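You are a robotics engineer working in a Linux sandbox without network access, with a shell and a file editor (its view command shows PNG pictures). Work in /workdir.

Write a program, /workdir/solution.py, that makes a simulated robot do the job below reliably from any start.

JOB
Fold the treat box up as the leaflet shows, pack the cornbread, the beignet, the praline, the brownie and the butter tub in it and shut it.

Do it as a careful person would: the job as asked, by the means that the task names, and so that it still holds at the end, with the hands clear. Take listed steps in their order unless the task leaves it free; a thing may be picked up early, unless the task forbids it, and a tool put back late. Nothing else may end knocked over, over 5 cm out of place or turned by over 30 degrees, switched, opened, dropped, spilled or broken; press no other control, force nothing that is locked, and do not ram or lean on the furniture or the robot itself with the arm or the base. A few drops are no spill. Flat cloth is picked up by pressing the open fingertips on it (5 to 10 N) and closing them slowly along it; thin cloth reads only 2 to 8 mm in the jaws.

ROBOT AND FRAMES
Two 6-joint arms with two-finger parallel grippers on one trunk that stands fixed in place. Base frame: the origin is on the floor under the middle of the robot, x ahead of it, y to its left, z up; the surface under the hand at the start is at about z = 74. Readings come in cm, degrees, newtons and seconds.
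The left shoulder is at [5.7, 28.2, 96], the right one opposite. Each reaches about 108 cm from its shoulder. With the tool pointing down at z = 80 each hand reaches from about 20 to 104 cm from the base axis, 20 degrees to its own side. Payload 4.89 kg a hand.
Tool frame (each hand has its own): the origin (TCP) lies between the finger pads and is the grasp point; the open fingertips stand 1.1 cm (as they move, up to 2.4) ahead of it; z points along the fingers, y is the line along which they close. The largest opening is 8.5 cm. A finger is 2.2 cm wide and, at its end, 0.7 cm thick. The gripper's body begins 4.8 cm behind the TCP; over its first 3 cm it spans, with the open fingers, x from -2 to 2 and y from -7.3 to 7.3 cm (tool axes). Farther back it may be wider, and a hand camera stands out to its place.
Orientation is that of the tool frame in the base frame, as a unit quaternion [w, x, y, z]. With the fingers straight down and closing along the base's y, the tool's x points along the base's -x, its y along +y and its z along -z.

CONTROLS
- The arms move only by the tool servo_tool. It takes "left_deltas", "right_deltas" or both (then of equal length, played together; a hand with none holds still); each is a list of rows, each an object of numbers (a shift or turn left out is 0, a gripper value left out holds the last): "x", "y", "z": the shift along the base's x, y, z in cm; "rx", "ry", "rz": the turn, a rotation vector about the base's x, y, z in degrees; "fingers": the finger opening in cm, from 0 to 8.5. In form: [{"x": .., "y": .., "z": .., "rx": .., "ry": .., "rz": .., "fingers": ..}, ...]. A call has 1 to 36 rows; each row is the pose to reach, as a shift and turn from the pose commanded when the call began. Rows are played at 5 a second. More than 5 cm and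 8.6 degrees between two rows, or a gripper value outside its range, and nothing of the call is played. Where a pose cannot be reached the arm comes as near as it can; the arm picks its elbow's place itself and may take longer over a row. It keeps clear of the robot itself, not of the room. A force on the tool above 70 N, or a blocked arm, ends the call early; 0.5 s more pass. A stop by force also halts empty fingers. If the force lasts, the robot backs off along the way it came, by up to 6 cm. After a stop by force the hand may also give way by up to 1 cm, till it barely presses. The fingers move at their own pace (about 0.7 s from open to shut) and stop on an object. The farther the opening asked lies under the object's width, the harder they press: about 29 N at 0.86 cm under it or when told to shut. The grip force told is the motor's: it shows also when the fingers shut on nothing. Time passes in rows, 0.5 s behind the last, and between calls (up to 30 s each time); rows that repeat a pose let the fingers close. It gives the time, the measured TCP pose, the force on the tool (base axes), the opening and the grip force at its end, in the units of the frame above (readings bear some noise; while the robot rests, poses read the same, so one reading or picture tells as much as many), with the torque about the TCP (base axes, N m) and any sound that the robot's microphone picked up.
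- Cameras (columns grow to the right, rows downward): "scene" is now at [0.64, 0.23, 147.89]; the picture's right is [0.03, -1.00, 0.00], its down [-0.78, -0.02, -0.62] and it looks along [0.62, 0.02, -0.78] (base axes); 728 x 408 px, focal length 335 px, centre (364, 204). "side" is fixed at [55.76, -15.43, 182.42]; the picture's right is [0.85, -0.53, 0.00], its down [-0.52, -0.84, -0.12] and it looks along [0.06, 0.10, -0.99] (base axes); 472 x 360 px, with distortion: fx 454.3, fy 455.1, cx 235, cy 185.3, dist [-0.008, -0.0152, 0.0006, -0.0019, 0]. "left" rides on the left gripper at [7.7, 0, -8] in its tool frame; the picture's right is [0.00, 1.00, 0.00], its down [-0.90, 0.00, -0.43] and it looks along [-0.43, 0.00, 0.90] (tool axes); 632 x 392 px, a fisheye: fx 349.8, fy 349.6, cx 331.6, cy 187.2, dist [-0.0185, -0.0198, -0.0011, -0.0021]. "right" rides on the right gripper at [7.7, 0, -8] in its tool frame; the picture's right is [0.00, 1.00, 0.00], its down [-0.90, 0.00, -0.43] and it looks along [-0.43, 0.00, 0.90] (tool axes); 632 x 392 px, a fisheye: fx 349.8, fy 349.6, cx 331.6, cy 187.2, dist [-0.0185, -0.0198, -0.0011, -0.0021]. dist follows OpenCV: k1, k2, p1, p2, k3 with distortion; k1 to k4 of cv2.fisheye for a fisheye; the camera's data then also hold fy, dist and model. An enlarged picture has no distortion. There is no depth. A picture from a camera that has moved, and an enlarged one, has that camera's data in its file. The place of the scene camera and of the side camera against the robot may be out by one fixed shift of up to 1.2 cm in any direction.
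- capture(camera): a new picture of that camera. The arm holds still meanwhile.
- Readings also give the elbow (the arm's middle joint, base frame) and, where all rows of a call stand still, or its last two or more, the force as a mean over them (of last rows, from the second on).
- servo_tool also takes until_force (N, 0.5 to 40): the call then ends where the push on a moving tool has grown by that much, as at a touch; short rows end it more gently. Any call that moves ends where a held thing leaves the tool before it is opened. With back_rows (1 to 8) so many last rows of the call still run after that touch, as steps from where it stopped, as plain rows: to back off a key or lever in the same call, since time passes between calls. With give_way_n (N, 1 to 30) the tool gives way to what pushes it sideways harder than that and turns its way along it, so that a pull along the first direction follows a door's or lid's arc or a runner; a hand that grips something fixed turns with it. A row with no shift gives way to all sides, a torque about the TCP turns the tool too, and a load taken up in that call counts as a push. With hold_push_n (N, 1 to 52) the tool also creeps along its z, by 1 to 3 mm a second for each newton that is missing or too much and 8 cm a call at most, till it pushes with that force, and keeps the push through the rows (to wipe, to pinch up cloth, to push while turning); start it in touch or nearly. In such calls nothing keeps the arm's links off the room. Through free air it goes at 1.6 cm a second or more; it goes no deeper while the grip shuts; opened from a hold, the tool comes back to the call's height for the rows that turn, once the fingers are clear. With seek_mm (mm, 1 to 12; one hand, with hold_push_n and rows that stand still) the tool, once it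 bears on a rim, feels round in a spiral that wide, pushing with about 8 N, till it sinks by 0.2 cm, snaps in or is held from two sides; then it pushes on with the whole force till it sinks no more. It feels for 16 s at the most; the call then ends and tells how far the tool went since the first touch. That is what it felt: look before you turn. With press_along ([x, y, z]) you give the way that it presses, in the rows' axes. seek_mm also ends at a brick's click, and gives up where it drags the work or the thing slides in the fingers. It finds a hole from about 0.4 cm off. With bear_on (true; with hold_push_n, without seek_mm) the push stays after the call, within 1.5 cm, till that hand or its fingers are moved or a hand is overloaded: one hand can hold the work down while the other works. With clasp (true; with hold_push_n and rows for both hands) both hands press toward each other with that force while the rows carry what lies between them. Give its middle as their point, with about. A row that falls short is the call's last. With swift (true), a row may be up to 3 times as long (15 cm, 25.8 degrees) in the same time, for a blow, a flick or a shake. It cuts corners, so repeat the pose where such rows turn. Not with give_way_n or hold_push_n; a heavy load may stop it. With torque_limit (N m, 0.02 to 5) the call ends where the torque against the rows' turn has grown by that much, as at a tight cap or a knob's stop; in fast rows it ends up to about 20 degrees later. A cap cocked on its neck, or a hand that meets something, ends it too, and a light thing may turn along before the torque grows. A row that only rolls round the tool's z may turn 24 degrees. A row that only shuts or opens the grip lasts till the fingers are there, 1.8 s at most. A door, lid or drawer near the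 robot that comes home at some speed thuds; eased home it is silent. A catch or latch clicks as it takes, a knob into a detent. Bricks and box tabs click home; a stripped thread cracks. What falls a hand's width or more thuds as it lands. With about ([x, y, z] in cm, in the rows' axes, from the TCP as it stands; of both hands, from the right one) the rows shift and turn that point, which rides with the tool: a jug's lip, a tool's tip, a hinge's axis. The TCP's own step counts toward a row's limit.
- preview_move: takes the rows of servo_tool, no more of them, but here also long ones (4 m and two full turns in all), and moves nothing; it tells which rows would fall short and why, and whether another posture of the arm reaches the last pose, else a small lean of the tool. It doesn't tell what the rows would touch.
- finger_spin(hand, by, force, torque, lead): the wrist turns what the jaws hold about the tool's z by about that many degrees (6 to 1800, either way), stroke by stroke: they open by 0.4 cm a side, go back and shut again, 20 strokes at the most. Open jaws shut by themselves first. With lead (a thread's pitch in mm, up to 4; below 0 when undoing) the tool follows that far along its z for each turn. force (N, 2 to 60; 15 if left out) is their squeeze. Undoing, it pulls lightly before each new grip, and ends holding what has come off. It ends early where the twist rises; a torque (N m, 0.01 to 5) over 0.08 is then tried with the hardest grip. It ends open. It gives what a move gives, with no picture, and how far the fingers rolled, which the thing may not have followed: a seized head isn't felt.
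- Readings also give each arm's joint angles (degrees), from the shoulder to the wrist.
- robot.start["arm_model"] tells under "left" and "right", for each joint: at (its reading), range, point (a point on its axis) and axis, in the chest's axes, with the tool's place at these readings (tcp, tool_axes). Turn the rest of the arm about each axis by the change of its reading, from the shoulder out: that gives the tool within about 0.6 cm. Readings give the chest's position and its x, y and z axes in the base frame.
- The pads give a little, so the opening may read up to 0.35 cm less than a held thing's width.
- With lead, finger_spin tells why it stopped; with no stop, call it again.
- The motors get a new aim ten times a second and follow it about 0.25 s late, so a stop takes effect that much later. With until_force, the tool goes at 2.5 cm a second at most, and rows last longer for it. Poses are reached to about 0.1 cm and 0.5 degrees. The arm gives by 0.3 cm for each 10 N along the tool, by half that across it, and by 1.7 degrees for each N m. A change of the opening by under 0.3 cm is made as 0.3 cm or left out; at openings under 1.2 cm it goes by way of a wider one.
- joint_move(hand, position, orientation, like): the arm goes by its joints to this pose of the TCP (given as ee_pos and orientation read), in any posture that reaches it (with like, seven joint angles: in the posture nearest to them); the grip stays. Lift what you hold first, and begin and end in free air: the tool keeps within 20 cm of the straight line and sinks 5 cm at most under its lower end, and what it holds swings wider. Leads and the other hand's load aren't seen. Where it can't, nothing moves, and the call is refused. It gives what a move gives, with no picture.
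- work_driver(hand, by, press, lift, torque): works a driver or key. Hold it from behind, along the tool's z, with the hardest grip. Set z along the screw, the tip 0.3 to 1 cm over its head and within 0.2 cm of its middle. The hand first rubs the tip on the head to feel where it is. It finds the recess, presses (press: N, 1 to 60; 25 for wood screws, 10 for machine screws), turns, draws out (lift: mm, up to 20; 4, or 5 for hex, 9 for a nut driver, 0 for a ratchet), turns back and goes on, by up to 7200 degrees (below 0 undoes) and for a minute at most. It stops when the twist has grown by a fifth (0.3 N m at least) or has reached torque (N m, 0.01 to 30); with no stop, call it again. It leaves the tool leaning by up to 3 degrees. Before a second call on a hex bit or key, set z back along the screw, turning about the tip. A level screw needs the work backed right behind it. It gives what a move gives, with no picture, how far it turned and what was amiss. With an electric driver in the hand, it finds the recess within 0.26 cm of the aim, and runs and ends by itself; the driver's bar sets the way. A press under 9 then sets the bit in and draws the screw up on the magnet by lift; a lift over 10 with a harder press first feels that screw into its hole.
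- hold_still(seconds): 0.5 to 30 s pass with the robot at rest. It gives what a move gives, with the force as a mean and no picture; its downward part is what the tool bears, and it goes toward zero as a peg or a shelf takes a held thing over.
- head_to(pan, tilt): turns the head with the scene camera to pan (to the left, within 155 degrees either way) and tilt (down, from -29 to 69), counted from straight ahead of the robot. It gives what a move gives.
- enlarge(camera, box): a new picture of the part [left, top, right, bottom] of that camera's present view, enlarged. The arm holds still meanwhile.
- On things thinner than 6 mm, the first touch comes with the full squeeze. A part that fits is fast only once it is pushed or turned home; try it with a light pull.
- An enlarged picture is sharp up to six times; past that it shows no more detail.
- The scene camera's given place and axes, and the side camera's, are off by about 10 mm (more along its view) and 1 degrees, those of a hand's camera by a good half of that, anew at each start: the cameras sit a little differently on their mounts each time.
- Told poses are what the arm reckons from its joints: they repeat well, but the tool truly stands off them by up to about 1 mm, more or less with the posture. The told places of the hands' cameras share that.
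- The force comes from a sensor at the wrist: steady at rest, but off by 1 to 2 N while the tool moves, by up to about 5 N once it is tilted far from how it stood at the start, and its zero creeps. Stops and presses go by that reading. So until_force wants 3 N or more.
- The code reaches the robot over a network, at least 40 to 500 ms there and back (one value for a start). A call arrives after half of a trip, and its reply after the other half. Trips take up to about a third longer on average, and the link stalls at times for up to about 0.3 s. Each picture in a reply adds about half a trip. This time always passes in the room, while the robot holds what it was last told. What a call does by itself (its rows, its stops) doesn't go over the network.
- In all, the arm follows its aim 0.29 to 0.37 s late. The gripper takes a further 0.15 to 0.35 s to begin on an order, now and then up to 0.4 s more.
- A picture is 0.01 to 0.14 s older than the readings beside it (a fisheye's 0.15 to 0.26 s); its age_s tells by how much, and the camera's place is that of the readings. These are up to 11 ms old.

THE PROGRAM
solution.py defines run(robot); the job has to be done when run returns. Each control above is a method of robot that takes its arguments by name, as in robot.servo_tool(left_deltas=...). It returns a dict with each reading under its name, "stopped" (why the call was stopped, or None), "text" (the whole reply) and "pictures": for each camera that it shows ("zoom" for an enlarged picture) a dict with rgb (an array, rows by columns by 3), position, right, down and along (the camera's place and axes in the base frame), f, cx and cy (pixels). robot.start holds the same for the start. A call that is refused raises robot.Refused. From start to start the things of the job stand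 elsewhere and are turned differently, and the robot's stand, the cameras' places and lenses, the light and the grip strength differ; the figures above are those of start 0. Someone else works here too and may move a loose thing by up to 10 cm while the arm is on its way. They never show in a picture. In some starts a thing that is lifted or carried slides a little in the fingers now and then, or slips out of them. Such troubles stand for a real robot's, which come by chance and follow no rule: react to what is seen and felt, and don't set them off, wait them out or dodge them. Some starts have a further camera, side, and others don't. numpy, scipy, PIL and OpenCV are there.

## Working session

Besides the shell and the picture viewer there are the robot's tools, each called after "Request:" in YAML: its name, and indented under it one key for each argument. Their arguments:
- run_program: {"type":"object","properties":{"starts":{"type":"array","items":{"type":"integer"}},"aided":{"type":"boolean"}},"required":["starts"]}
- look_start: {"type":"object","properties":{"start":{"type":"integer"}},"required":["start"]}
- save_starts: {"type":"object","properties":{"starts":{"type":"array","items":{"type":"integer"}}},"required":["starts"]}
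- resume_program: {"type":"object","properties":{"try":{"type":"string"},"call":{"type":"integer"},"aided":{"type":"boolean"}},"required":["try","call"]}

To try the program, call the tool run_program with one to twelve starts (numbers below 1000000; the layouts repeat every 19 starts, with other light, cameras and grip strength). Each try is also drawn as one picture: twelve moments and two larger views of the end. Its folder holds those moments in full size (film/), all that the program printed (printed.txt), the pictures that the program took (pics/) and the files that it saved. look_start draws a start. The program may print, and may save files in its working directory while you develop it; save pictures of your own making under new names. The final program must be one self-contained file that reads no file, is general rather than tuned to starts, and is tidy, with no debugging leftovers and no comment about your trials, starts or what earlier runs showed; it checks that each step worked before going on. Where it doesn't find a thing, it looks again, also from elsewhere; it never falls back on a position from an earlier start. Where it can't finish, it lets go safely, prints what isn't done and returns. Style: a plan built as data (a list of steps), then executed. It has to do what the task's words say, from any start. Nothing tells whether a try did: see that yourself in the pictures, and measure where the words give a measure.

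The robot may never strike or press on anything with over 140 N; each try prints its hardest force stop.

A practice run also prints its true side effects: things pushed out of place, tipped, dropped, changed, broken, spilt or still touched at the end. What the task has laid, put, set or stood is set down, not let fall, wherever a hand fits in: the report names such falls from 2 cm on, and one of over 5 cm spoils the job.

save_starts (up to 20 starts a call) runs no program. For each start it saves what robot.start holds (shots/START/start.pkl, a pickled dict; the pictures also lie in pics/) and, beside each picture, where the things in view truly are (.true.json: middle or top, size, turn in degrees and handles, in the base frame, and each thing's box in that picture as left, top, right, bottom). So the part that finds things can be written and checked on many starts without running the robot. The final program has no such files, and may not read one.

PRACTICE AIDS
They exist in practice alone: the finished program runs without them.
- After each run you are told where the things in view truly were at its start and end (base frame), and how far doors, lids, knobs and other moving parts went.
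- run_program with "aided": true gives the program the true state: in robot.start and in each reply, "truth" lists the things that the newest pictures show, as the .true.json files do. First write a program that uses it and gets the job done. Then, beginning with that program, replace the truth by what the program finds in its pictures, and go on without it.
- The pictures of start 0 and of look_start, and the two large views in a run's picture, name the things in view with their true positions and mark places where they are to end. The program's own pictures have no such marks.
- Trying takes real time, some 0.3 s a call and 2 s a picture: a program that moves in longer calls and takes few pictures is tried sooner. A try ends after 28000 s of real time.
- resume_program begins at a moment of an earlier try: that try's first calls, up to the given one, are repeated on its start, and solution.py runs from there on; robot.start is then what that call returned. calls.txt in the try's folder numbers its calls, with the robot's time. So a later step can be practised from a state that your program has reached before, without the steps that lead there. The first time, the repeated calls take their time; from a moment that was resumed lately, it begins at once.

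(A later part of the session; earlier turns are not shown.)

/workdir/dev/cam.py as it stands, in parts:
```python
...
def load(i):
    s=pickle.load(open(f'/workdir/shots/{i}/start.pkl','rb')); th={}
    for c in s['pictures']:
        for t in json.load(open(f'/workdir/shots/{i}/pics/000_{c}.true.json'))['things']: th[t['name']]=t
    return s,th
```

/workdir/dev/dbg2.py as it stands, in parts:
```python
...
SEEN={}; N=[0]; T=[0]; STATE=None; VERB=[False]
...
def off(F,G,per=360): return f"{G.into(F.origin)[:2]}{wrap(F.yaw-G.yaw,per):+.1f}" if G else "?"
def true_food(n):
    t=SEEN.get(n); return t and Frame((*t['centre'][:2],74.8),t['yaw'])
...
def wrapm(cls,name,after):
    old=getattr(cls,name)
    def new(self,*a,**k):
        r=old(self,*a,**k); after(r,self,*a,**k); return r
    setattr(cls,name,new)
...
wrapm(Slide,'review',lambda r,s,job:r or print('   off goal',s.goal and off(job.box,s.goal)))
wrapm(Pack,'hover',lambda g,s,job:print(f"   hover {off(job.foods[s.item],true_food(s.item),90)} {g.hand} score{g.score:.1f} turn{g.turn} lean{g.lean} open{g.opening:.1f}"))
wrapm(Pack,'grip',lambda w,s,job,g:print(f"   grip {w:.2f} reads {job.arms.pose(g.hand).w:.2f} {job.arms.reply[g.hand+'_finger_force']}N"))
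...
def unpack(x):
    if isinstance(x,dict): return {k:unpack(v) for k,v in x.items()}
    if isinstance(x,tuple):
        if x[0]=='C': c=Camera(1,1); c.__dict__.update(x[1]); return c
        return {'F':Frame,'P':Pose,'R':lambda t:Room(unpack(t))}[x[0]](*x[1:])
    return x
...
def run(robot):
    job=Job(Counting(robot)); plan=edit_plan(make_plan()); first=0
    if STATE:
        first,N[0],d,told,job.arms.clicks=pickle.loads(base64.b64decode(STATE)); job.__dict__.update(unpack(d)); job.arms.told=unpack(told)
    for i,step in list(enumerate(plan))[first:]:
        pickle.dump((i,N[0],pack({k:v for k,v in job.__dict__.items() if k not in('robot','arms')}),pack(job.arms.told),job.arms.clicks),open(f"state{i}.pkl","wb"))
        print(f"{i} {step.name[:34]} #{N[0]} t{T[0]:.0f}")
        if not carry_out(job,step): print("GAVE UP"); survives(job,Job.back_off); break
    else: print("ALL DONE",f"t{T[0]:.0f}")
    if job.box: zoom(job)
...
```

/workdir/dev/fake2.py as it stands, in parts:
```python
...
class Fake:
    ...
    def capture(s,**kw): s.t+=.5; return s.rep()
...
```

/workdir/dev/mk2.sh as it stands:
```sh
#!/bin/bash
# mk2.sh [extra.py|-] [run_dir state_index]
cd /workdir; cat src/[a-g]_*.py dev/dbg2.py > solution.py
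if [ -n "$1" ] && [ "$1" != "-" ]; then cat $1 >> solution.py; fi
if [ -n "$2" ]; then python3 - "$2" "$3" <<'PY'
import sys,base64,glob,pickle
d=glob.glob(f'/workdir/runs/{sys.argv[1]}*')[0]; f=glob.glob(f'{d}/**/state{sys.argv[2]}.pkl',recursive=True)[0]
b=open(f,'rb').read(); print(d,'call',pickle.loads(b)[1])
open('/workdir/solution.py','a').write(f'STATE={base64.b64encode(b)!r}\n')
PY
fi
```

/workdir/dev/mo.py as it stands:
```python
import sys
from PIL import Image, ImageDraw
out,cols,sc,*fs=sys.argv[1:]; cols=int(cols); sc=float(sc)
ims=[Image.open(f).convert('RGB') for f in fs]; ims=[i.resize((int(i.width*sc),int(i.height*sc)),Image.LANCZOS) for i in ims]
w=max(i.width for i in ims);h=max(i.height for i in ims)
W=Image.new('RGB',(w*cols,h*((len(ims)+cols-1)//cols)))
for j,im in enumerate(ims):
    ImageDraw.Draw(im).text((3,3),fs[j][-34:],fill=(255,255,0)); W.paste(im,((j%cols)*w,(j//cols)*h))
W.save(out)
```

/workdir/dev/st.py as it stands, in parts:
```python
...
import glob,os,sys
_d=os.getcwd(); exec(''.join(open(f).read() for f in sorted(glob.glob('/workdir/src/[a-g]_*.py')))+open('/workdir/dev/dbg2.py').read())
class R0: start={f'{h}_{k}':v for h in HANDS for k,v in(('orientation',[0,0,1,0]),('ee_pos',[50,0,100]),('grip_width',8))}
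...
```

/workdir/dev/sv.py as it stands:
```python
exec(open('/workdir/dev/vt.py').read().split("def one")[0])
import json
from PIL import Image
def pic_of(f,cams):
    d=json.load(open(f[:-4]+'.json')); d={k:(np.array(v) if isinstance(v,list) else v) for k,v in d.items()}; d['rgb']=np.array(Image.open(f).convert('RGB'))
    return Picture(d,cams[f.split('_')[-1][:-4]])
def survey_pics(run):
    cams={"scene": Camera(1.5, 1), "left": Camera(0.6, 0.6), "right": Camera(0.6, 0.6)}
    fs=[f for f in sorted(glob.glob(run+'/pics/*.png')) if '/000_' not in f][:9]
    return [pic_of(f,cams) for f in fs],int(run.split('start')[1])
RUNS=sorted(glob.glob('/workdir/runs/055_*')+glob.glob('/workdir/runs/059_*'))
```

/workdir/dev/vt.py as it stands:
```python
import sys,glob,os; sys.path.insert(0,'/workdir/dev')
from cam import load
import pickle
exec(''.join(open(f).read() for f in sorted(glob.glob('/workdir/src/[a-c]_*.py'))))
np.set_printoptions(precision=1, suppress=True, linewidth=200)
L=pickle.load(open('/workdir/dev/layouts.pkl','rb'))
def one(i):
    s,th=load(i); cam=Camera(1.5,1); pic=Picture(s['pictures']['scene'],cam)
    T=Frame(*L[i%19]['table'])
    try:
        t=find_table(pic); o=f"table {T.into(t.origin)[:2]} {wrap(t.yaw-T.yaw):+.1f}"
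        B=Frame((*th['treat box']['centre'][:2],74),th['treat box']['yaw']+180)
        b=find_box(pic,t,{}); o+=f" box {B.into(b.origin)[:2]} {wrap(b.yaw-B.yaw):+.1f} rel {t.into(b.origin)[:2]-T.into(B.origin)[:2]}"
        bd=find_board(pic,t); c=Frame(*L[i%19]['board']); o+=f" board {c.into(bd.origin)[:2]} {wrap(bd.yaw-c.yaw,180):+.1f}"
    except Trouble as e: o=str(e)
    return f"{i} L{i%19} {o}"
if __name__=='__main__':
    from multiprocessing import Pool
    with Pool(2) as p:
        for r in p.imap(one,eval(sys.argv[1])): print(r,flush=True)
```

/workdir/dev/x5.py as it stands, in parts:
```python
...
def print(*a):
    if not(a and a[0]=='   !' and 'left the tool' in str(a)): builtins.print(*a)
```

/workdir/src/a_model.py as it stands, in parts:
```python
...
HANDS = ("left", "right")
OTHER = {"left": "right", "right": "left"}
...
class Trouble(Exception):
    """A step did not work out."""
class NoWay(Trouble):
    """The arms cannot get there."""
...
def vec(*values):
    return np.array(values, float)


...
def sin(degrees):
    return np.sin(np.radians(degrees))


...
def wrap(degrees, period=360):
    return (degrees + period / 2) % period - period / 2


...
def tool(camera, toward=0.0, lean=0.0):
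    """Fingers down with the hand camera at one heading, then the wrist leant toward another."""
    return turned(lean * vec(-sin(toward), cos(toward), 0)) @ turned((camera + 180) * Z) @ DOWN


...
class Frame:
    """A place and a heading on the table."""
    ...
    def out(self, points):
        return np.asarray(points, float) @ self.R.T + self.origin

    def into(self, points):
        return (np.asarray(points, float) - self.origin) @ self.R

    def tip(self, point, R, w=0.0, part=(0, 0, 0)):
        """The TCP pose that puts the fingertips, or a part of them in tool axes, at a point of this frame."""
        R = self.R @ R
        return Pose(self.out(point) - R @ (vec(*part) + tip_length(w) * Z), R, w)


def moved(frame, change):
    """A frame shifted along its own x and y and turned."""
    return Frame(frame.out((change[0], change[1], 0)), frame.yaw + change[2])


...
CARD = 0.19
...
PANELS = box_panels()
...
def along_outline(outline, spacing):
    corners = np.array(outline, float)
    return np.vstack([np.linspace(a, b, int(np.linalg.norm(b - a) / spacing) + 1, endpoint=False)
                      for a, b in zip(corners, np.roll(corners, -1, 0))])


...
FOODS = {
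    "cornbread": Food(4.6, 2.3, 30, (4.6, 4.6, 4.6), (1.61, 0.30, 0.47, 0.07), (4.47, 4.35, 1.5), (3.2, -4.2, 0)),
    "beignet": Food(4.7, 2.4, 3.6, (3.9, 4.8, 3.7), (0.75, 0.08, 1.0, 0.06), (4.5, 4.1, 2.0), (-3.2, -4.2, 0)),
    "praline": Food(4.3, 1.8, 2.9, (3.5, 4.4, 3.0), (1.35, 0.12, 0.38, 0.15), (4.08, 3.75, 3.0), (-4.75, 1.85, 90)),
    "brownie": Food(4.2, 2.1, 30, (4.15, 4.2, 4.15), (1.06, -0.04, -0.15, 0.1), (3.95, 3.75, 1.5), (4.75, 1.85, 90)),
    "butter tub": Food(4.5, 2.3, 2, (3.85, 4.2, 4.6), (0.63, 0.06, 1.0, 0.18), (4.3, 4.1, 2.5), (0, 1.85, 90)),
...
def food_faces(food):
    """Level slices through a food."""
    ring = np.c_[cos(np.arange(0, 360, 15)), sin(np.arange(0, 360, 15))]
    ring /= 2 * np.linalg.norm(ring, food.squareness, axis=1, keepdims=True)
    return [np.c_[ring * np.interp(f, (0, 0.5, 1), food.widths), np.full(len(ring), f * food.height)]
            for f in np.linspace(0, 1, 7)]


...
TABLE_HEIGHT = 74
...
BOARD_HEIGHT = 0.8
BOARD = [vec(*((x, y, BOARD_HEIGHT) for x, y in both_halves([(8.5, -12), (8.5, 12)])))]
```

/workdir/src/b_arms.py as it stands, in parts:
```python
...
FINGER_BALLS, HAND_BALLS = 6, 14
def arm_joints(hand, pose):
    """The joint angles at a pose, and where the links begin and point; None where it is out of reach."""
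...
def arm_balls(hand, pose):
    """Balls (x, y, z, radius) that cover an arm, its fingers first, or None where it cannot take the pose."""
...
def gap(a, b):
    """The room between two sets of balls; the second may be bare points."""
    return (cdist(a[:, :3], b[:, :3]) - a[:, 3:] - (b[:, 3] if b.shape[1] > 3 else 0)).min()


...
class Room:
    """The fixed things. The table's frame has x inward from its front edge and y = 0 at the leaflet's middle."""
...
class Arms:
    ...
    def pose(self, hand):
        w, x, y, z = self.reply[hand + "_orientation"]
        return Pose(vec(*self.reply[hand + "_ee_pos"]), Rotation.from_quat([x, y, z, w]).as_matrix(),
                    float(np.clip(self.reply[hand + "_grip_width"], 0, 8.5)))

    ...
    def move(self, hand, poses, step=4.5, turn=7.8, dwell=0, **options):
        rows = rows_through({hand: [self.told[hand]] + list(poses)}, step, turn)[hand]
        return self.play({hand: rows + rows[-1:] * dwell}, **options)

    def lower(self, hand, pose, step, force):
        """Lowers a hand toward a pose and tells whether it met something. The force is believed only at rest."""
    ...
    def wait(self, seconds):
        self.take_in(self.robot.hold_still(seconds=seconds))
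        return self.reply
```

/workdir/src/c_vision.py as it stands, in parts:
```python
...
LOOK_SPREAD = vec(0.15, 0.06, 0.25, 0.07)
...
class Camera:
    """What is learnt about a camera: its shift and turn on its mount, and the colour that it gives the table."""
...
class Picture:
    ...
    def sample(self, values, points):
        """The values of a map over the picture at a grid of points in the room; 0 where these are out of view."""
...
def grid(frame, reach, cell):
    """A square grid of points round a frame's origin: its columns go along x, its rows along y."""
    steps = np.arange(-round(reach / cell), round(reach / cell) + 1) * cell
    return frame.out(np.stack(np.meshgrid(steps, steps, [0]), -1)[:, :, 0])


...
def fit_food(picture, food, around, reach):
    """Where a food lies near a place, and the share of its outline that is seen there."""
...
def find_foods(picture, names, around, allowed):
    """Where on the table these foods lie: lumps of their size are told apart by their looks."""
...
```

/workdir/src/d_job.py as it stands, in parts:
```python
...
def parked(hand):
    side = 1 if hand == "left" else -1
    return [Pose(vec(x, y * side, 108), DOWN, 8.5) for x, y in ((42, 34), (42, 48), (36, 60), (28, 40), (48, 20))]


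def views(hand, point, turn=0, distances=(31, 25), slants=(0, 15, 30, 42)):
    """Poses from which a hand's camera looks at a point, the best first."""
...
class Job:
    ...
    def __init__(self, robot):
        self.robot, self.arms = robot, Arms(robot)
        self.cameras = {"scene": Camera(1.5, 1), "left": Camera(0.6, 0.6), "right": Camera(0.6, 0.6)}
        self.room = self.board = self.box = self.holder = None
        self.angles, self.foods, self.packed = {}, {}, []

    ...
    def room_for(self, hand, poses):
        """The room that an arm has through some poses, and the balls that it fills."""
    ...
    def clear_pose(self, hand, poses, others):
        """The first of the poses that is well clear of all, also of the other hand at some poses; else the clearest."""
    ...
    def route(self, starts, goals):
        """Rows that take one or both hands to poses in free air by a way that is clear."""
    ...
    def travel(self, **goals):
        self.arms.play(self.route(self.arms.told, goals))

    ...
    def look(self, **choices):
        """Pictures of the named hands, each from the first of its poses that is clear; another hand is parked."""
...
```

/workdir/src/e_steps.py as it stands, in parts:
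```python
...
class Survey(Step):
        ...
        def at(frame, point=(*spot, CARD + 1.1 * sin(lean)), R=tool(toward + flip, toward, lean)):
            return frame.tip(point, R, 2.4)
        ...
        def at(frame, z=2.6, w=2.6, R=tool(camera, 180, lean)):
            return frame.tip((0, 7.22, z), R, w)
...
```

```bash
cd /workdir && cat > src/f_pack.py <<'EOF'


Grasp = namedtuple("Grasp", "score hand turn lean opening slot_turn")


class Pack(Step):
    """Lifts a food with a light grip and sets it down in its slot in the box."""

    GRIP_HEIGHT, HOVER, CARRY = 0.75, 2.6, 7.0

    def __init__(self, item):
        self.name, self.item, self.food = f"pack the {item}", item, FOODS[item]

    def find(self, job):
        """Looks for the foods that are not yet packed: on the cutting board first, then on either side of it."""
        table, names = job.room.table, [name for name in FOODS if name not in job.packed]

        def allowed(points):
            x, y, _ = np.moveaxis(job.box.into(points), -1, 0)
            return (np.abs(table.into(points)[..., 0] - 11) < 11.5) & ((np.abs(x) > 10) | (np.abs(y + 5) > 14))

        job.foods = {}
        for along, turn in ((0, 0), (-10, 45), (10, -45)):
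            point = job.board.origin + table.R @ vec(0, along, 0)
            picture, = job.look(left=views("left", point, turn, (28, 24)))
            for name, lump in find_foods(picture, names, job.board, allowed).items():
                job.foods[name], _ = fit_food(picture, FOODS[name], self.resting(job, lump), 1)
            if self.item in job.foods:
                return
        raise Trouble(f"the {self.item} is not in view")

    @staticmethod
    def resting(job, point, yaw=0.0):
        """The frame of a food at this point, on the cutting board or else on the table."""
        on_board = (np.abs(job.board.into(point)[:2]) < BOARD[0][:, :2].max(0)).all()
        return Frame((*point[:2], TABLE_HEIGHT + BOARD_HEIGHT * on_board), yaw)

    def at_food(self, job, grasp, up=0.0, w=None):
        w = grasp.opening if w is None else w
        return job.foods[self.item].tip((0, 0, self.GRIP_HEIGHT + up), tool(grasp.turn, grasp.turn, grasp.lean), w)

    def at_slot(self, job, grasp, up=0.0, w=None):
        w = self.food.width if w is None else w
        return job.box.tip((*self.food.slot[:2], CARD + self.GRIP_HEIGHT + up), tool(grasp.slot_turn, grasp.slot_turn, grasp.lean), w)

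    def grasps(self, job):
        """The grasps that leave room for the fingers between the foods and for the arm, the best first."""
        place, food, card = job.foods[self.item], self.food, job.card()
        others = np.vstack([job.box.out(along_outline([(*corner, 0) for corner in PANELS["base"].outline], 0.5))] +
                           [frame.out(along_outline(food_faces(FOODS[name])[3], 0.5))
                            for name, frame in {**job.foods, **job.packed}.items() if name != self.item])
        grasps = []
        for turn, lean in product(range(0, 360, 90 if food.squareness > 2 else 15), (0, 12, -12, 22, -22)):
            across, along, _ = moved(place, (0, 0, turn)).into(others).T
            beside = np.abs(across - 1.2 * sin(lean)) < 1.5 + 1.2 * abs(sin(lean))
            spare = np.min(np.abs(along[beside]), initial=9) - food.width / 2 - 0.85
            for hand, slot_turn in product(HANDS, (food.slot[2] + 90, food.slot[2] - 90)):
                grasp = Grasp(0, hand, turn, lean, food.width + np.clip(spare, 0.7, 1.8), slot_turn)
                poses = [at(job, grasp, up) for up in (0, self.CARRY) for at in (self.at_food, self.at_slot)]
                room, balls = job.room_for(hand, poses)
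                if balls is not None:
                    room = min(room, *(gap(arm_balls(hand, pose)[:HAND_BALLS], card) + 1.0 for pose in poses[:2]))
                    swing = abs(arm_joints(hand, poses[0])[0][5] - arm_joints(hand, poses[1])[0][5])
                    grasps.append(grasp._replace(score=min(room, 1.2, 2 * spare - 0.8) - abs(lean) / 60 - swing / 900))
        return sorted((grasp for grasp in grasps if grasp.score > -1), key=lambda grasp: -grasp.score)

    def come_over(self, job):
        """Takes a hand over the food for the best grasp that has a clear way on to the slot; returns both."""
        for grasp in self.grasps(job)[:6]:
            hand, other = grasp.hand, OTHER[grasp.hand]
            ends = [at(job, grasp, self.CARRY, self.food.width) for at in (self.at_food, self.at_slot)]
            aside = job.clear_pose(other, parked(other), ends)
            try:
                way = job.route({hand: ends[0], other: aside}, {hand: ends[1]})[hand]
            except NoWay:
                continue
            job.travel(**{hand: self.at_food(job, grasp, self.CARRY), other: aside})
            return grasp, way
        raise NoWay(f"no room to take the {self.item}")

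    def hover(self, job):
        """Brings a hand just over the food, following it if it has been moved; returns the grasp and the way on."""
        for _ in range(4):
            if self.item not in job.foods:
                self.find(job)
            (grasp, way), thought = self.come_over(job), job.foods[self.item]
            job.arms.move(grasp.hand, [self.at_food(job, grasp, self.HOVER)], step=2, dwell=3)
            place, seen = fit_food(job.picture(grasp.hand), self.food, thought, 1.5)
            turn = wrap(place.yaw - thought.yaw, 90) if self.food.squareness > 2 else 0
            if seen > 0.5 and np.linalg.norm(place.origin - thought.origin) < 0.6 and abs(turn) < 12:
                job.foods[self.item] = Frame(place.origin, thought.yaw + turn)
                return grasp, way
            job.arms.move(grasp.hand, [self.at_food(job, grasp, self.CARRY)])
            job.foods = {}
        raise Trouble(f"the {self.item} does not lie where it was seen")

    def grip(self, job, grasp):
        """Closes the fingers a little further each time, till they hold without denting; returns their opening."""
        arms, hand, (widest, narrowest, squeeze) = job.arms, grasp.hand, self.food.grip
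        for w in np.linspace(widest, narrowest, 5):
            arms.move(hand, [self.at_food(job, grasp, 0, w + 0.5)], dwell=3)
            arms.move(hand, [self.at_food(job, grasp, 0, w)], dwell=4)
            force = np.mean([reply[hand + "_finger_force"] for reply in (arms.reply, arms.wait(0.5))])
            if force > squeeze:
                break
        if force < 0.6:
            arms.move(hand, [self.at_food(job, grasp)], dwell=3)
            raise Trouble(f"the fingers do not feel the {self.item}")
        return w

    def attempt(self, job):
        arms, (grasp, way) = job.arms, self.hover(job)
        hand = grasp.hand
        try:
            arms.move(hand, [self.at_food(job, grasp, self.HOVER)], dwell=1)
            if arms.lower(hand, self.at_food(job, grasp), 0.3, 3.5):
                raise Trouble(f"the fingers came down on something by the {self.item}")
            w = self.grip(job, grasp)
            arms.carrying = True
            arms.move(hand, [self.at_food(job, grasp, up, w) for up in (0.5, 1.2)], dwell=4)
            if arms.reply[hand + "_finger_force"] < 0.4:
                raise Trouble(f"the {self.item} slips out of the fingers")
            arms.move(hand, [self.at_food(job, grasp, self.CARRY, w)], step=2)
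            arms.move(hand, [pose._replace(w=w) for pose in way])
            arms.move(hand, [self.at_slot(job, grasp, 3, w)], step=1.5, dwell=1)
            arms.lower(hand, self.at_slot(job, grasp, 0, w), 0.3, 4)
        finally:
            arms.carrying = False
            del job.foods[self.item]
        up = (arms.told[hand].p - self.at_slot(job, grasp, 0, w).p)[2]
        arms.move(hand, [self.at_slot(job, grasp, up, self.food.width + 0.6)], dwell=4)
        arms.move(hand, [self.at_slot(job, grasp, self.CARRY, self.food.width + 0.6)], step=1.5)

    def review(self, job):
        picture, = job.look(left=views("left", job.box.origin, 0, (26, 30)))
        job.packed[self.item] = moved(job.box, self.food.slot)
        return True
EOF
sed -i 's/self.angles, self.foods, self.packed = {}, {}, \[\]/self.angles, self.foods, self.packed = {}, {}, {}/' src/d_job.py
python3 - <<'EOF'
p='/workdir/dev/dbg2.py'; s=open(p).read()
s=s.replace("wrapm(Pack,'hover',lambda g,s,job:print(f\"   hover {off(job.foods[s.item],true_food(s.item),90)} {g.hand} score{g.score:.1f} turn{g.turn} lean{g.lean} open{g.opening:.1f}\"))",
"wrapm(Pack,'hover',lambda r,s,job:[print(f\"   hover {off(job.foods[s.item],true_food(s.item),90)} {g.hand} score{g.score:.1f} turn{g.turn} lean{g.lean} open{g.opening:.1f}\") for g in r[:1]])")
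s=s.replace("job.arms.told=unpack(told)","job.arms.told=unpack(told); job.packed=job.packed or {}")
open(p,'w').write(s)
EOF
echo 'def edit_plan(p): return p[:22]' > dev/x6.py; dev/mk2.sh dev/x6.py 055_start14 17
```

```text
/workdir/runs/055_start14 call 375
```

Request:
resume_program:
  try: "055_start14"
  call: 375
  aided: true

```text
start 14: the program ran to its end; ended at 1097 s after 126 calls; force stops 0; side effects: none; picture: runs/065_start14/film.png
truly, at the start (base frame, cm): treat box middle [40.4, -17.8, 74.1], turned 151.0 degrees; cornbread middle [32.8, 25.8, 75.9], turned -88.0 degrees; treat box inside top [40.3, -17.9, 74.2], turned 151.0 degrees; beignet middle [32.3, 9.8, 76.0], turned -89.0 degrees; praline middle [40.9, 21.5, 75.7], turned -72.0 degrees; brownie middle [32.5, 17.8, 75.8], turned -98.0 degrees; butter tub middle [40.6, 13.6, 75.9], turned -92.0 degrees; box leaflet middle [56.9, 25.5, 87.3], turned -90.0 degrees; treat box left front ear middle [55.2, -14.4, 74.1], turned to -0.0 degrees (shut 90.0, open 0.0); treat box wall top middle [46.8, -6.3, 74.1], turned to -0.0 degrees (shut 90.0, open 0.0); treat box front wall middle [45.4, -8.9, 74.1], turned to -0.0 degrees (shut 90.0, open 0.0); treat box inner wall middle [48.2, -3.8, 74.1], turned to -0.0 degrees (shut 90.0, open 0.0); treat box left side middle [50.3, -23.3, 74.1], turned to -0.0 degrees (shut 90.0, open 0.0); door lever middle [72.2, 71.1, 102.1], turned to -0.0 degrees (shut 0.0, open 40.0); treat box right front ear middle [35.5, -3.4, 74.1], turned to -0.0 degrees (shut 90.0, open 0.0); treat box left back ear middle [45.3, -32.1, 74.1], turned to 0.0 degrees (shut 90.0, open 0.0)
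truly, at the end (base frame, cm): treat box middle [41.4, -6.6, 74.1], turned 180.0 degrees; cornbread middle [44.5, -11.0, 75.3], turned -91.0 degrees; treat box inside top [41.4, -6.7, 74.2], turned 180.0 degrees; beignet middle [32.5, 9.8, 76.0], turned -79.0 degrees; praline middle [36.8, -4.8, 75.1], turned -90.0 degrees; brownie middle [46.2, -4.9, 75.2], turned -90.0 degrees; butter tub middle [41.5, -4.9, 75.3], turned -106.0 degrees; treat box left lid wing middle [49.2, -19.5, 85.3], turned to 99.6 degrees (shut 90.0, open 0.0); treat box lid middle [41.3, -21.2, 84.1], turned to 23.0 degrees (shut 90.0, open 0.0); treat box lid flap middle [41.2, -22.9, 92.4], turned to 60.0 degrees (shut 90.0, open 0.0); treat box left back ear middle [47.0, -13.9, 76.7], turned to 90.0 degrees (shut 90.0, open 0.0); treat box right lid wing middle [33.3, -19.4, 85.3], turned to 98.8 degrees (shut 90.0, open 0.0); treat box left side middle [49.9, -6.7, 76.8], turned to 91.3 degrees (shut 90.0, open 0.0); treat box back wall middle [41.3, -16.1, 75.9], turned to 41.7 degrees (shut 90.0, open 0.0); treat box wall top middle [41.5, 0.6, 79.5], turned to 87.8 degrees (shut 90.0, open 0.0); treat box right back ear middle [35.7, -13.8, 76.7], turned to 90.4 degrees (shut 90.0, open 0.0)
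truly, parts that move: treat box left front ear turns from 90 (shut) to 0 (open) degrees: -0 at the start, -65.7 to 154 on the way, 89.6 at the end; treat box wall top turns from 90 (shut) to 0 (open) degrees: -0 at the start, -0 to 103 on the way, 87.8 at the end; treat box front wall turns from 90 (shut) to 0 (open) degrees: -0 at the start, -0.1 to 90.4 on the way, 89.5 at the end; treat box inner wall turns from 90 (shut) to 0 (open) degrees: -0 at the start, -0 to 107.1 on the way, 91.4 at the end; treat box left side turns from 90 (shut) to 0 (open) degrees: -0 at the start, -0 to 159.4 on the way, 91.3 at the end; door lever turns from 0 (shut) to 40 (open) degrees: -0 at the start, -0 to -0 on the way, -0 at the end; treat box right front ear turns from 90 (shut) to 0 (open) degrees: -0 at the start, -59 to 159.9 on the way, 89.6 at the end; treat box left back ear turns from 90 (shut) to 0 (open) degrees: 0 at the start, -65.6 to 152.8 on the way, 90 at the end
17 pack the cornbread #375 t842
   hover [ 0.1  -0.07]-0.2 left score0.5 turn90 lean0 open5.3
   ! 392 ['stopped in row 5 (left hand): the held thing left the tool; the commanded pose is now the ']
   ! 396 ['stopped in row 5 (left hand): the held thing left the tool; the commanded pose is now the ']
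   grip 4.44 reads 4.52 1.5N
   put [0.03 0.26 1.3 ] tilt 0 age 0
18 pack the beignet #408 t902
   hover [0.16 0.16]+8.5 left score1.0 turn270 lean0 open6.5
   ! 421 ['stopped in row 5 (left hand): the held thing left the tool; the commanded pose is now the ']
   grip 4.30 reads 4.35 2.4N
  the beignet slips out of the fingers
   put [-5.69 20.8   2.  ] tilt 0 age 0
19 pack the praline #428 t942
   hover [-0.16 -0.3 ]-1.8 right score1.0 turn0 lean0 open6.1
   grip 4.00 reads 4.16 3.1N
   put [0.24 0.17 1.1 ] tilt 0 age 0
20 pack the brownie #450 t992
   hover [ 0.02 -0.09]+0.1 left score1.0 turn0 lean0 open6.0
   grip 3.75 reads 3.84 1.8N
   put [0.14 0.02 1.2 ] tilt 0 age 0
21 pack the butter tub #480 t1051
   hover [ 0.09 -0.2 ]+0.5 right score0.9 turn15 lean0 open6.3
   grip 4.30 reads 4.48 2.7N
   put [0.19 0.1  1.3 ] tilt 0 age 0
ALL DONE t1096
```

```bash
cd /workdir && ls runs/065_start14/pics/*.png | sed 's/.*\///' | tr '\n' ' '; python3 dev/mo.py /tmp/m.png 3 0.8 $(ls runs/065_start14/pics/*.png | tail -12 | head -12)
```

```text
428_right.png 431_left.png 434_right.png 438_left.png 441_left.png 462_left.png 465_left.png 483_left.png 486_right.png 506_left.png 509_left.png 537_left.png 540_right.png 557_left.png 558_scene.png 559_zoom.png 
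```

View /tmp/m.png

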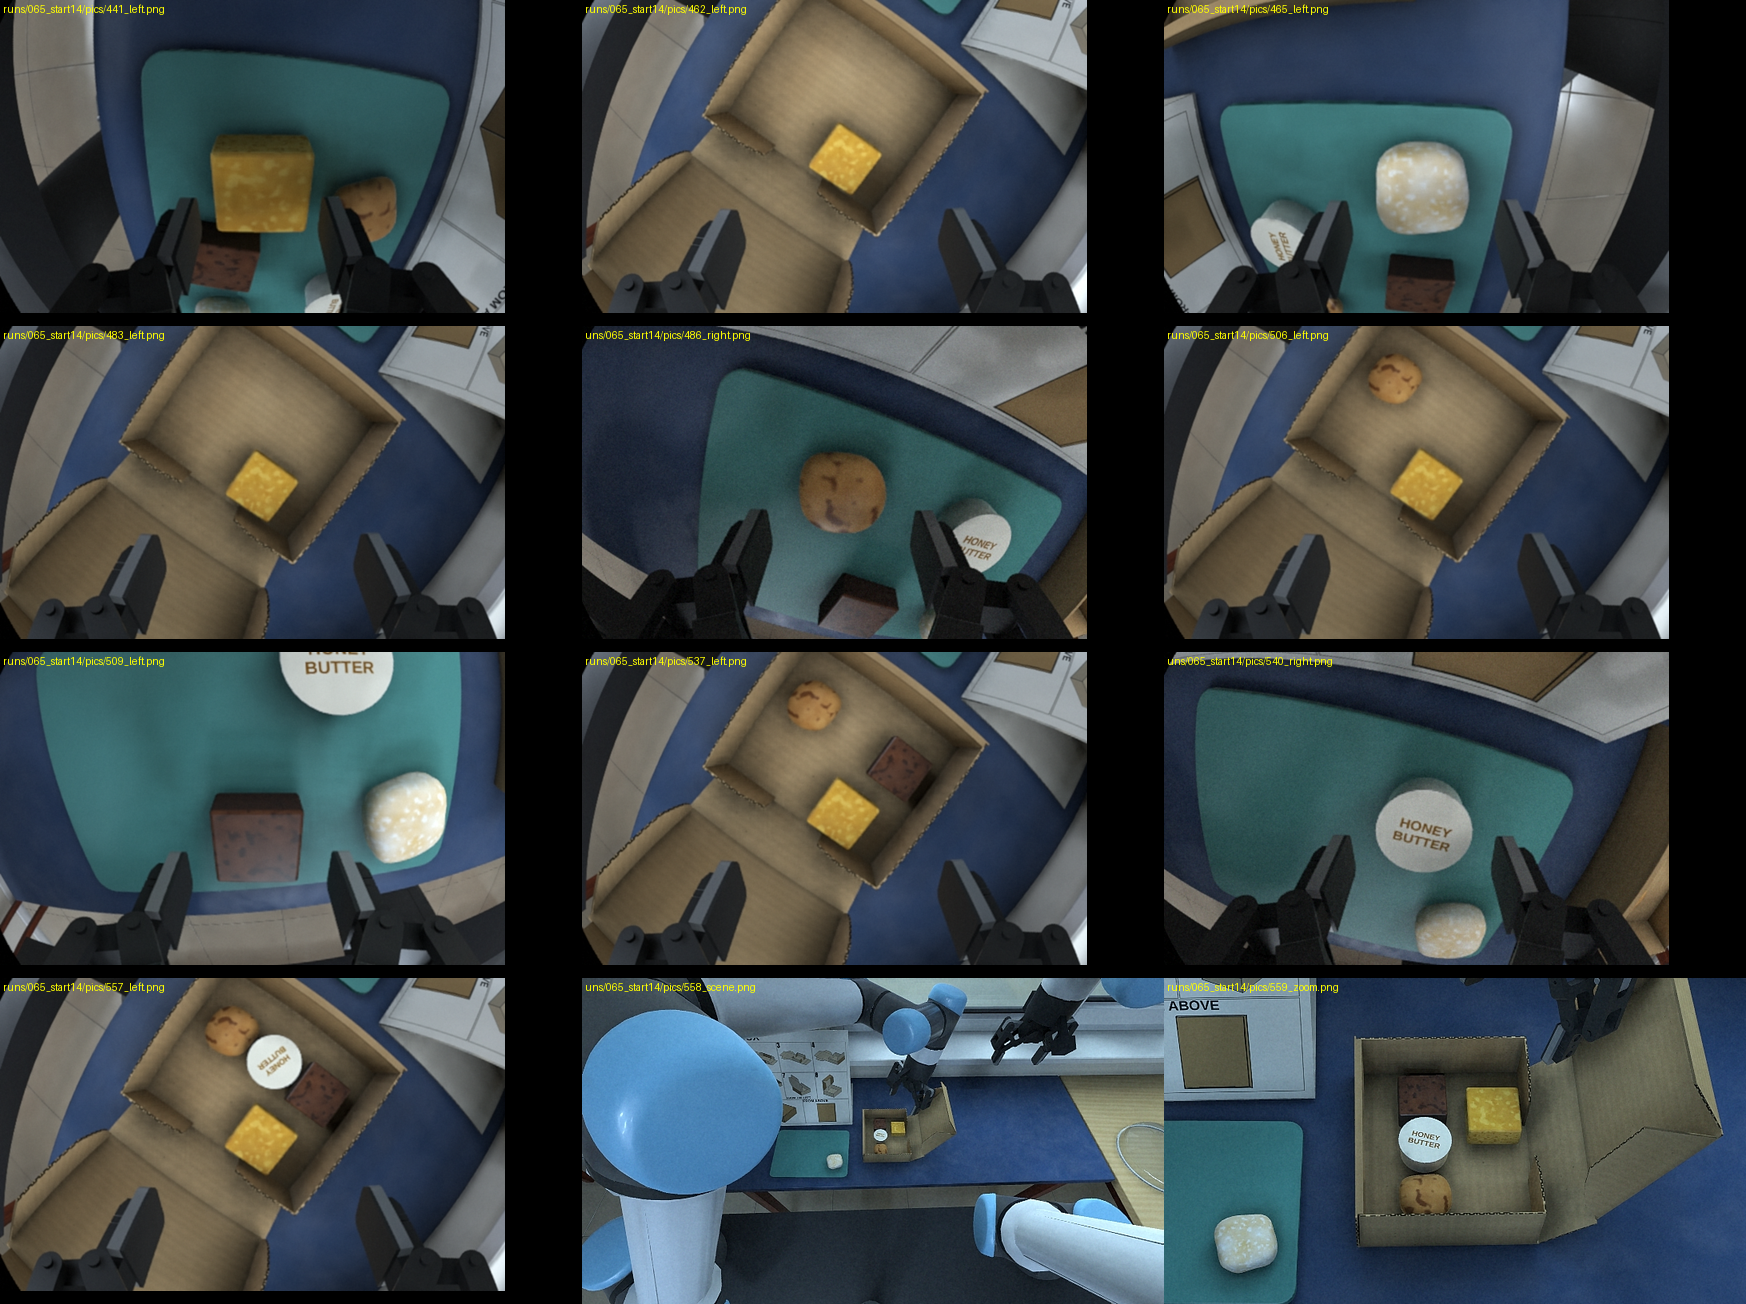

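```bash
cd /workdir && cat > dev/x5.py <<'EOF'
ATTEMPTS=1
def edit_plan(p): return p[:19]
def attempt(self,job):
    arms,(grasp,_)=job.arms,self.hover(job); hand=grasp.hand
    def rd():
        t=SEEN[self.item]; P=arms.pose(hand); c=(t['centre']-P.p)@P.R
        return f"[{P.w:.2f} {arms.reply[hand+'_finger_force']}N z{t['centre'][2]} y{t['yaw']:.0f} t{t['tilt']} {c[0]:.1f},{c[1]:.1f}]"
    def see(): job.robot.capture(camera=hand)
    arms.move(hand,[self.at_food(job,grasp,self.HOVER)],dwell=1); arms.lower(hand,self.at_food(job,grasp),0.3,3.5); print(rd())
    for w,dz in ((4.5,0),(4.4,0),(4.3,0),(4.3,0),(4.3,-0.4),(4.2,-0.4),(4.1,-0.4),(4.1,0)):
        o=[]
        arms.move(hand,[self.at_food(job,grasp,dz,w+0.5)],dwell=3)
        arms.move(hand,[self.at_food(job,grasp,dz,w)],dwell=4); see(); o.append(rd())
        arms.wait(2); o.append(str(arms.reply[hand+'_finger_force']))
        for up in (0.4,1.2):
            arms.move(hand,[self.at_food(job,grasp,dz+up,w)],dwell=3); see(); o.append(rd())
        arms.move(hand,[self.at_food(job,grasp,dz,w)],dwell=3)
        print(w,dz,*o)
    arms.move(hand,[self.at_food(job,grasp)],dwell=3); arms.move(hand,[self.at_food(job,grasp,7)])
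Pack.attempt=attempt
Pack.review=lambda s,j:True
import builtins
def print(*a):
    if not(a and a[0]=='   !' and 'left the tool' in str(a)): builtins.print(*a)
zoom=lambda *a:0
EOF
dev/mk2.sh dev/x5.py 065_start14 18
```

```text
/workdir/runs/065_start14 call 408
```

Request:
resume_program:
  try: "065_start14"
  call: 408
  aided: true

```text
start 14: the program ran to its end; ended at 1020 s after 80 calls; force stops 0; side effects: none; picture: runs/066_start14/film.png
truly, at the start (base frame, cm): treat box middle [40.4, -17.8, 74.1], turned 151.0 degrees; cornbread middle [32.8, 25.8, 75.9], turned -88.0 degrees; treat box inside top [40.3, -17.9, 74.2], turned 151.0 degrees; beignet middle [32.3, 9.8, 76.0], turned -89.0 degrees; praline middle [40.9, 21.5, 75.7], turned -72.0 degrees; brownie middle [32.5, 17.8, 75.8], turned -98.0 degrees; butter tub middle [40.6, 13.6, 75.9], turned -92.0 degrees; box leaflet middle [56.9, 25.5, 87.3], turned -90.0 degrees; treat box left front ear middle [55.2, -14.4, 74.1], turned to -0.0 degrees (shut 90.0, open 0.0); treat box wall top middle [46.8, -6.3, 74.1], turned to -0.0 degrees (shut 90.0, open 0.0); treat box front wall middle [45.4, -8.9, 74.1], turned to -0.0 degrees (shut 90.0, open 0.0); treat box inner wall middle [48.2, -3.8, 74.1], turned to -0.0 degrees (shut 90.0, open 0.0); treat box left side middle [50.3, -23.3, 74.1], turned to -0.0 degrees (shut 90.0, open 0.0); door lever middle [72.2, 71.1, 102.1], turned to -0.0 degrees (shut 0.0, open 40.0); treat box right front ear middle [35.5, -3.4, 74.1], turned to -0.0 degrees (shut 90.0, open 0.0); treat box left back ear middle [45.3, -32.1, 74.1], turned to 0.0 degrees (shut 90.0, open 0.0)
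truly, at the end (base frame, cm): treat box middle [41.4, -6.7, 74.1], turned 180.0 degrees; cornbread middle [44.5, -10.8, 75.3], turned -90.0 degrees; treat box inside top [41.4, -6.9, 74.2], turned 180.0 degrees; beignet middle [32.4, 9.9, 76.0], turned -81.0 degrees; praline middle [40.9, 21.5, 75.7], turned -72.0 degrees; brownie middle [32.5, 17.8, 75.8], turned -98.0 degrees; butter tub middle [40.6, 13.6, 75.9], turned -92.0 degrees; treat box right front ear middle [35.8, 0.5, 76.7], turned to 89.6 degrees (shut 90.0, open 0.0); teal cutting board middle [36.5, 17.7, 74.4], turned -92.0 degrees; treat box wall top middle [41.4, 0.5, 79.5], turned to 87.8 degrees (shut 90.0, open 0.0); treat box front wall middle [41.4, 0.7, 76.8], turned to 89.5 degrees (shut 90.0, open 0.0); treat box inner wall middle [41.4, 0.2, 76.9], turned to 91.4 degrees (shut 90.0, open 0.0); treat box right side middle [32.9, -6.7, 76.8], turned to 91.1 degrees (shut 90.0, open 0.0); treat box lid flap middle [41.3, -22.6, 92.6], turned to 59.6 degrees (shut 90.0, open 0.0); treat box right back ear middle [35.7, -13.9, 76.7], turned to 90.4 degrees (shut 90.0, open 0.0); treat box left side middle [49.9, -6.8, 76.8], turned to 91.3 degrees (shut 90.0, open 0.0)
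truly, parts that move: treat box left front ear turns from 90 (shut) to 0 (open) degrees: -0 at the start, -0 to -0 on the way, -0 at the end; treat box wall top turns from 90 (shut) to 0 (open) degrees: -0 at the start, -0 to 87.8 on the way, 87.8 at the end; treat box front wall turns from 90 (shut) to 0 (open) degrees: -0 at the start, -0 to 89.5 on the way, 89.5 at the end; treat box inner wall turns from 90 (shut) to 0 (open) degrees: -0 at the start, -0 to 91.4 on the way, 91.4 at the end; treat box left side turns from 90 (shut) to 0 (open) degrees: -0 at the start, -0 to 91.3 on the way, 91.3 at the end; door lever turns from 0 (shut) to 40 (open) degrees: -0 at the start, -0 to -0 on the way, -0 at the end; treat box right front ear turns from 90 (shut) to 0 (open) degrees: -0 at the start, -0 to 89.6 on the way, 89.6 at the end; treat box left back ear turns from 90 (shut) to 0 (open) degrees: 0 at the start, 0 to 90 on the way, 90 at the end
18 pack the beignet #408 t902
   hover [0.17 0.15]+8.3 left score1.0 turn270 lean0 open6.5
[6.57 0.0N z76.0 y-89 t0 -0.1,0.2]
4.5 0 [4.48 0.0N z76.0 y-81 t0 -0.1,-0.1] 0.0 [4.48 0.0N z76.0 y-81 t0 -0.1,-0.0] [4.48 0.0N z76.0 y-81 t0 -0.2,0.0]
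4.4 0 [4.48 0.1N z76.0 y-81 t0 -0.2,-0.0] 0.0 [4.48 0.1N z76.0 y-81 t0 -0.2,-0.0] [4.48 0.0N z76.0 y-81 t0 -0.2,-0.0]
4.3 0 [4.40 2.1N z76.0 y-81 t0 -0.2,-0.0] 2.1 [4.40 1.9N z76.4 y-81 t0 -0.2,0.0] [4.40 2.1N z77.2 y-81 t0 -0.2,-0.0]
4.3 0 [4.35 2.0N z76.0 y-81 t0 -0.2,0.0] 2.4 [4.35 2.3N z76.4 y-81 t0 -0.2,-0.0] [4.35 2.0N z77.2 y-81 t0 -0.2,-0.0]
4.3 -0.4 [4.40 1.6N z76.0 y-81 t0 -0.2,-0.0] 1.6 [4.40 2.1N z76.4 y-81 t0 -0.2,-0.0] [4.40 1.3N z77.1 y-81 t0 -0.2,-0.0]
4.2 -0.4 [4.35 3.0N z76.0 y-81 t0 -0.3,-0.0] 2.7 [4.35 2.8N z76.4 y-81 t0 -0.3,-0.0] [4.35 3.1N z77.2 y-81 t0 -0.3,-0.0]
4.1 -0.4 [4.33 4.3N z76.0 y-81 t0 -0.3,-0.0] 4.0 [4.33 3.7N z76.4 y-81 t0 -0.3,-0.0] [4.33 3.4N z77.3 y-81 t0 -0.3,-0.0]
4.1 0 [4.33 3.8N z76.0 y-81 t0 -0.3,-0.0] 4.2 [4.33 4.4N z76.4 y-81 t0 -0.3,-0.0] [4.33 4.6N z77.2 y-81 t0 -0.3,-0.0]
ALL DONE t1020
```

```bash
cd /workdir && cat > /tmp/t.py <<'EOF'
exec(open('/workdir/dev/sv.py').read())
def unpack(x):
    if isinstance(x,dict): return {k:unpack(v) for k,v in x.items()}
    if isinstance(x,tuple):
        if x[0]=='C': c=Camera(1,1); c.__dict__.update(x[1]); return c
        return {'F':Frame,'P':Pose,'R':lambda t:Room(unpack(t))}[x[0]](*x[1:])
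    return x
ims=[]
for run,st,f in [('065_start14',21,'483'),('065_start14',21,'557'),('059_start20',7,'184'),('059_start25',7,'186'),('059_start28',7,'177')]:
    d=unpack(pickle.load(open(f'/workdir/runs/{run}/state{st}.pkl','rb'))[2]); p=pic_of(f'/workdir/runs/{run}/pics/{f}_left.png',d['cameras'])
    P=grid(Frame(d['box'].out(1.8*Z),d['box'].yaw),9,0.07); c=p.sample(p.colour,P)
    ims.append(np.vstack([cv2.applyColorMap(np.uint8(np.clip((c[...,k]-a)/(b-a),0,1)*255),cv2.COLORMAP_TURBO) for k,(a,b) in enumerate(((0.5,1.7),(-0.1,0.35),(-0.8,1.5)))]))
cv2.imwrite('/tmp/m.png',np.hstack(ims))
EOF
OMP_NUM_THREADS=1 python3 /tmp/t.py
```

```text
(no output)
```

View /tmp/m.png

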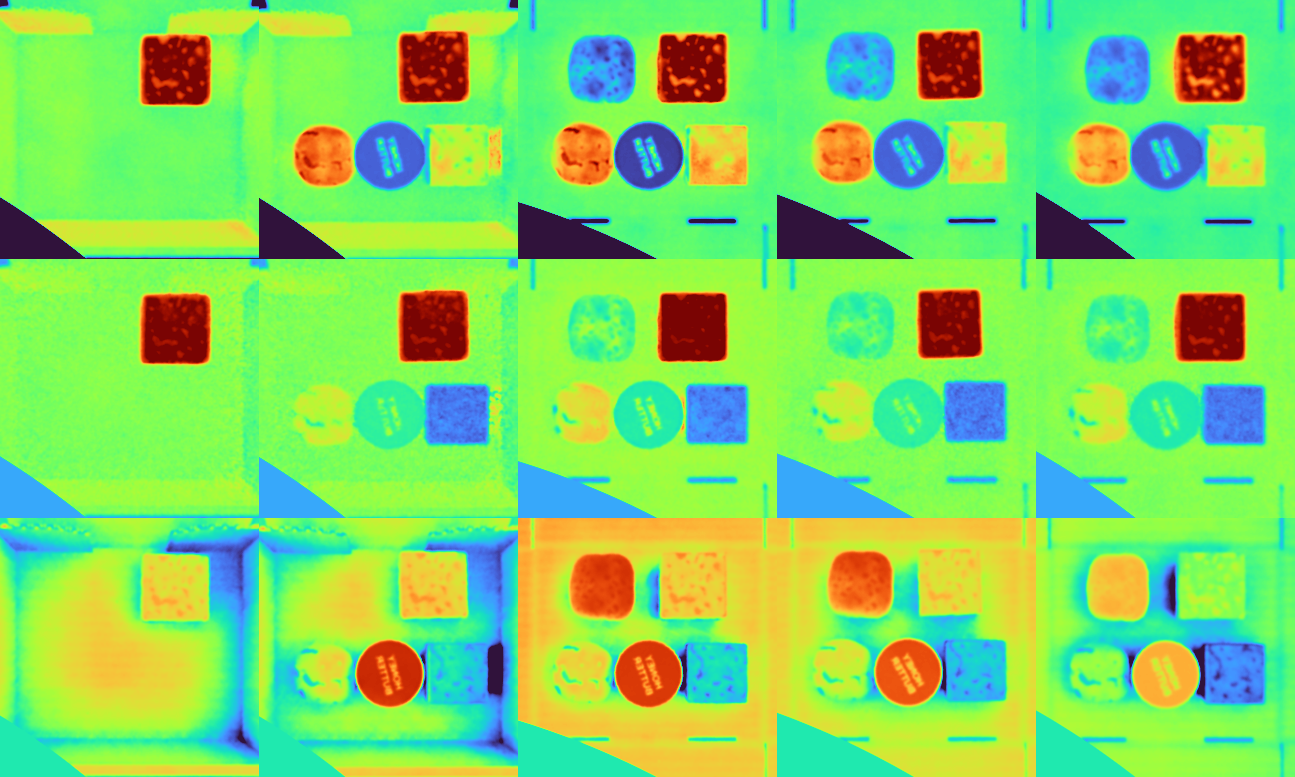

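```bash
cd /workdir && cat >> src/c_vision.py <<'EOF'


def find_in_box(picture, food, box, taken):
    """Where a food lies on the floor of the box, away from the places that others have taken; None if it is not there."""
    def allowed(points):
        on_floor = (np.abs(box.into(points)[..., :2]) < (8.8, 7.3)).all(-1)
        return on_floor & np.all([np.linalg.norm(points - place.origin, axis=-1) > 2.5 for place in taken], axis=0)

    floor, hue = Frame(box.out(CARD * Z), box.yaw), picture.colour[..., :2] / LOOK_SPREAD[:2]
    card = np.median(picture.sample(hue, grid(floor, 6.5, 0.5)), axis=(0, 1))
    votes = np.linalg.norm(hue - card, axis=-1) - np.linalg.norm(hue - food.look[:2] / LOOK_SPREAD[:2], axis=-1)
    place, score = search([(picture, np.clip(2 * votes, -1, 1))], food_faces(food), floor, 7, range(-45, 45, 5),
                          cell=0.15, ring=0.75, allowed=allowed)
    return place if score > 17 else None
EOF
cat > /tmp/t.py <<'EOF'
exec(open('/workdir/dev/sv.py').read())
def unpack(x):
    if isinstance(x,dict): return {k:unpack(v) for k,v in x.items()}
    if isinstance(x,tuple):
        if x[0]=='C': c=Camera(1,1); c.__dict__.update(x[1]); return c
        return {'F':Frame,'P':Pose,'R':lambda t:Room(unpack(t))}[x[0]](*x[1:])
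    return x
_s=search; SC=[0]
def search(*a,**k):
    r=_s(*a,**k); SC[0]=r[1]; return r
N=list(FOODS); c,b,p_,br,t=N
for run,st,f,has in [('065_start14',21,'483',[c]),('065_start14',21,'506',[c,p_]),('065_start14',21,'537',[c,p_,br]),('065_start14',21,'557',[c,p_,br,t])]+[(f'059_start{i}',7,os.path.basename(sorted(glob.glob(f'/workdir/runs/059_start{i}/pics/*left.png'))[-1])[:3],N) for i in (19,20,23,25,26,27,28)]:
    d=unpack(pickle.load(open(f'/workdir/runs/{run}/state{st}.pkl','rb'))[2]); p=pic_of(f'/workdir/runs/{run}/pics/{f}_left.png',d['cameras']); box=d['box']; o=[]
    for n in N:
        r=find_in_box(p,FOODS[n],box,[moved(box,FOODS[m].slot) for m in has if m!=n])
        o.append(f"{n[:4]}{'+' if n in has else '-'} {SC[0]:.0f} "+(f"{box.into(r.origin)[:2]-FOODS[n].slot[:2]}{wrap(r.yaw-box.yaw,90):+.0f}" if r else ''))
    print(run,*o)
EOF
OMP_NUM_THREADS=1 python3 /tmp/t.py; grep -h "put" runs/059_start2[05]/printed.txt
```

```text
065_start14 corn+ 40 [ 0.2 -0.3]+0 beig- 10  pral- 7  brow- 12  butt- 12 
065_start14 corn+ 41 [ 0.3 -0.1]+0 beig- 11  pral+ 30 [-0.1  0.1]-5 brow- 13  butt- 13 
065_start14 corn+ 38 [ 0.3 -0.4]+0 beig- 11  pral+ 30 [-0.1  0.1]+0 brow+ 35 [0.3 0.1]+0 butt- 13 
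065_start14 corn+ 38 [ 0.3 -0.4]+0 beig- 10  pral+ 28 [-0.1  0.1]-5 brow+ 33 [0.3 0.1]+0 butt+ 25 [0.  0.1]+40
059_start19 corn+ 36 [ 0.4 -0.3]+5 beig+ 30 [-0.1 -0.3]+0 pral+ 28 [-0.4 -0. ]+0 brow+ 32 [0.4 0.1]-5 butt+ 25 [0.2 0.1]+40
059_start20 corn+ 38 [ 0.1 -0.4]+0 beig+ 33 [-0.1 -0.3]+10 pral+ 28 [-0.   0.1]+0 brow+ 32 [0.5 0.1]+0 butt+ 25 [0.2 0.1]+30
059_start23 corn+ 37 [ 0.1 -0.5]+0 beig+ 32 [-0.1 -0.3]+5 pral+ 28 [-0.1 -0.1]+0 brow+ 29 [0.5 0.1]+5 butt+ 25 [ 0.3 -0. ]+35
059_start25 corn+ 34 [ 0.1 -0.6]+0 beig+ 30 [-0.3 -0.4]+0 pral+ 27 [-0.  -0.1]+0 brow+ 32 [ 0.5 -0.2]+0 butt+ 26 [ 0.2 -0.1]+35
059_start26 corn+ 38 [ 0.3 -0.4]+0 beig+ 33 [-0.1 -0.2]+5 pral+ 26 [-0.3  0.3]+0 brow+ 32 [0.5 0.1]+0 butt+ 26 [-0.   0.2]+40
059_start27 corn+ 33 [ 0.1 -0.6]-5 beig+ 31 [-0.4 -0.5]+0 pral+ 24 [-0.  -0.1]+0 brow+ 33 [ 0.5 -0.1]+0 butt+ 25 [0.1 0.1]+35
059_start28 corn+ 37 [ 0.1 -0.3]+0 beig+ 32 [-0.2 -0.1]+5 pral+ 26 [-0.2  0.1]+0 brow+ 33 [0.4 0.1]+0 butt+ 25 [-0.   0.1]+30
   put [ 0.08 -0.04  1.3 ] tilt 0 age 0
   put [ 0.08 -0.05  1.4 ] tilt 0 age 0
   put [ 0.2  -0.03  1.1 ] tilt 0 age 0
   put [ 0.21 -0.06  1.2 ] tilt 0 age 0
   put [ 0.15 -0.04  1.3 ] tilt 0 age 0
   put [-0.07  0.12  1.3 ] tilt 0 age 0
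   put [-0.07  0.15  1.4 ] tilt 0 age 0
   put [ 0.19 -0.08  1.1 ] tilt 0 age 0
   put [ 0.09 -0.06  1.2 ] tilt 0 age 0
   put [ 0.14 -0.07  1.3 ] tilt 0 age 0
```

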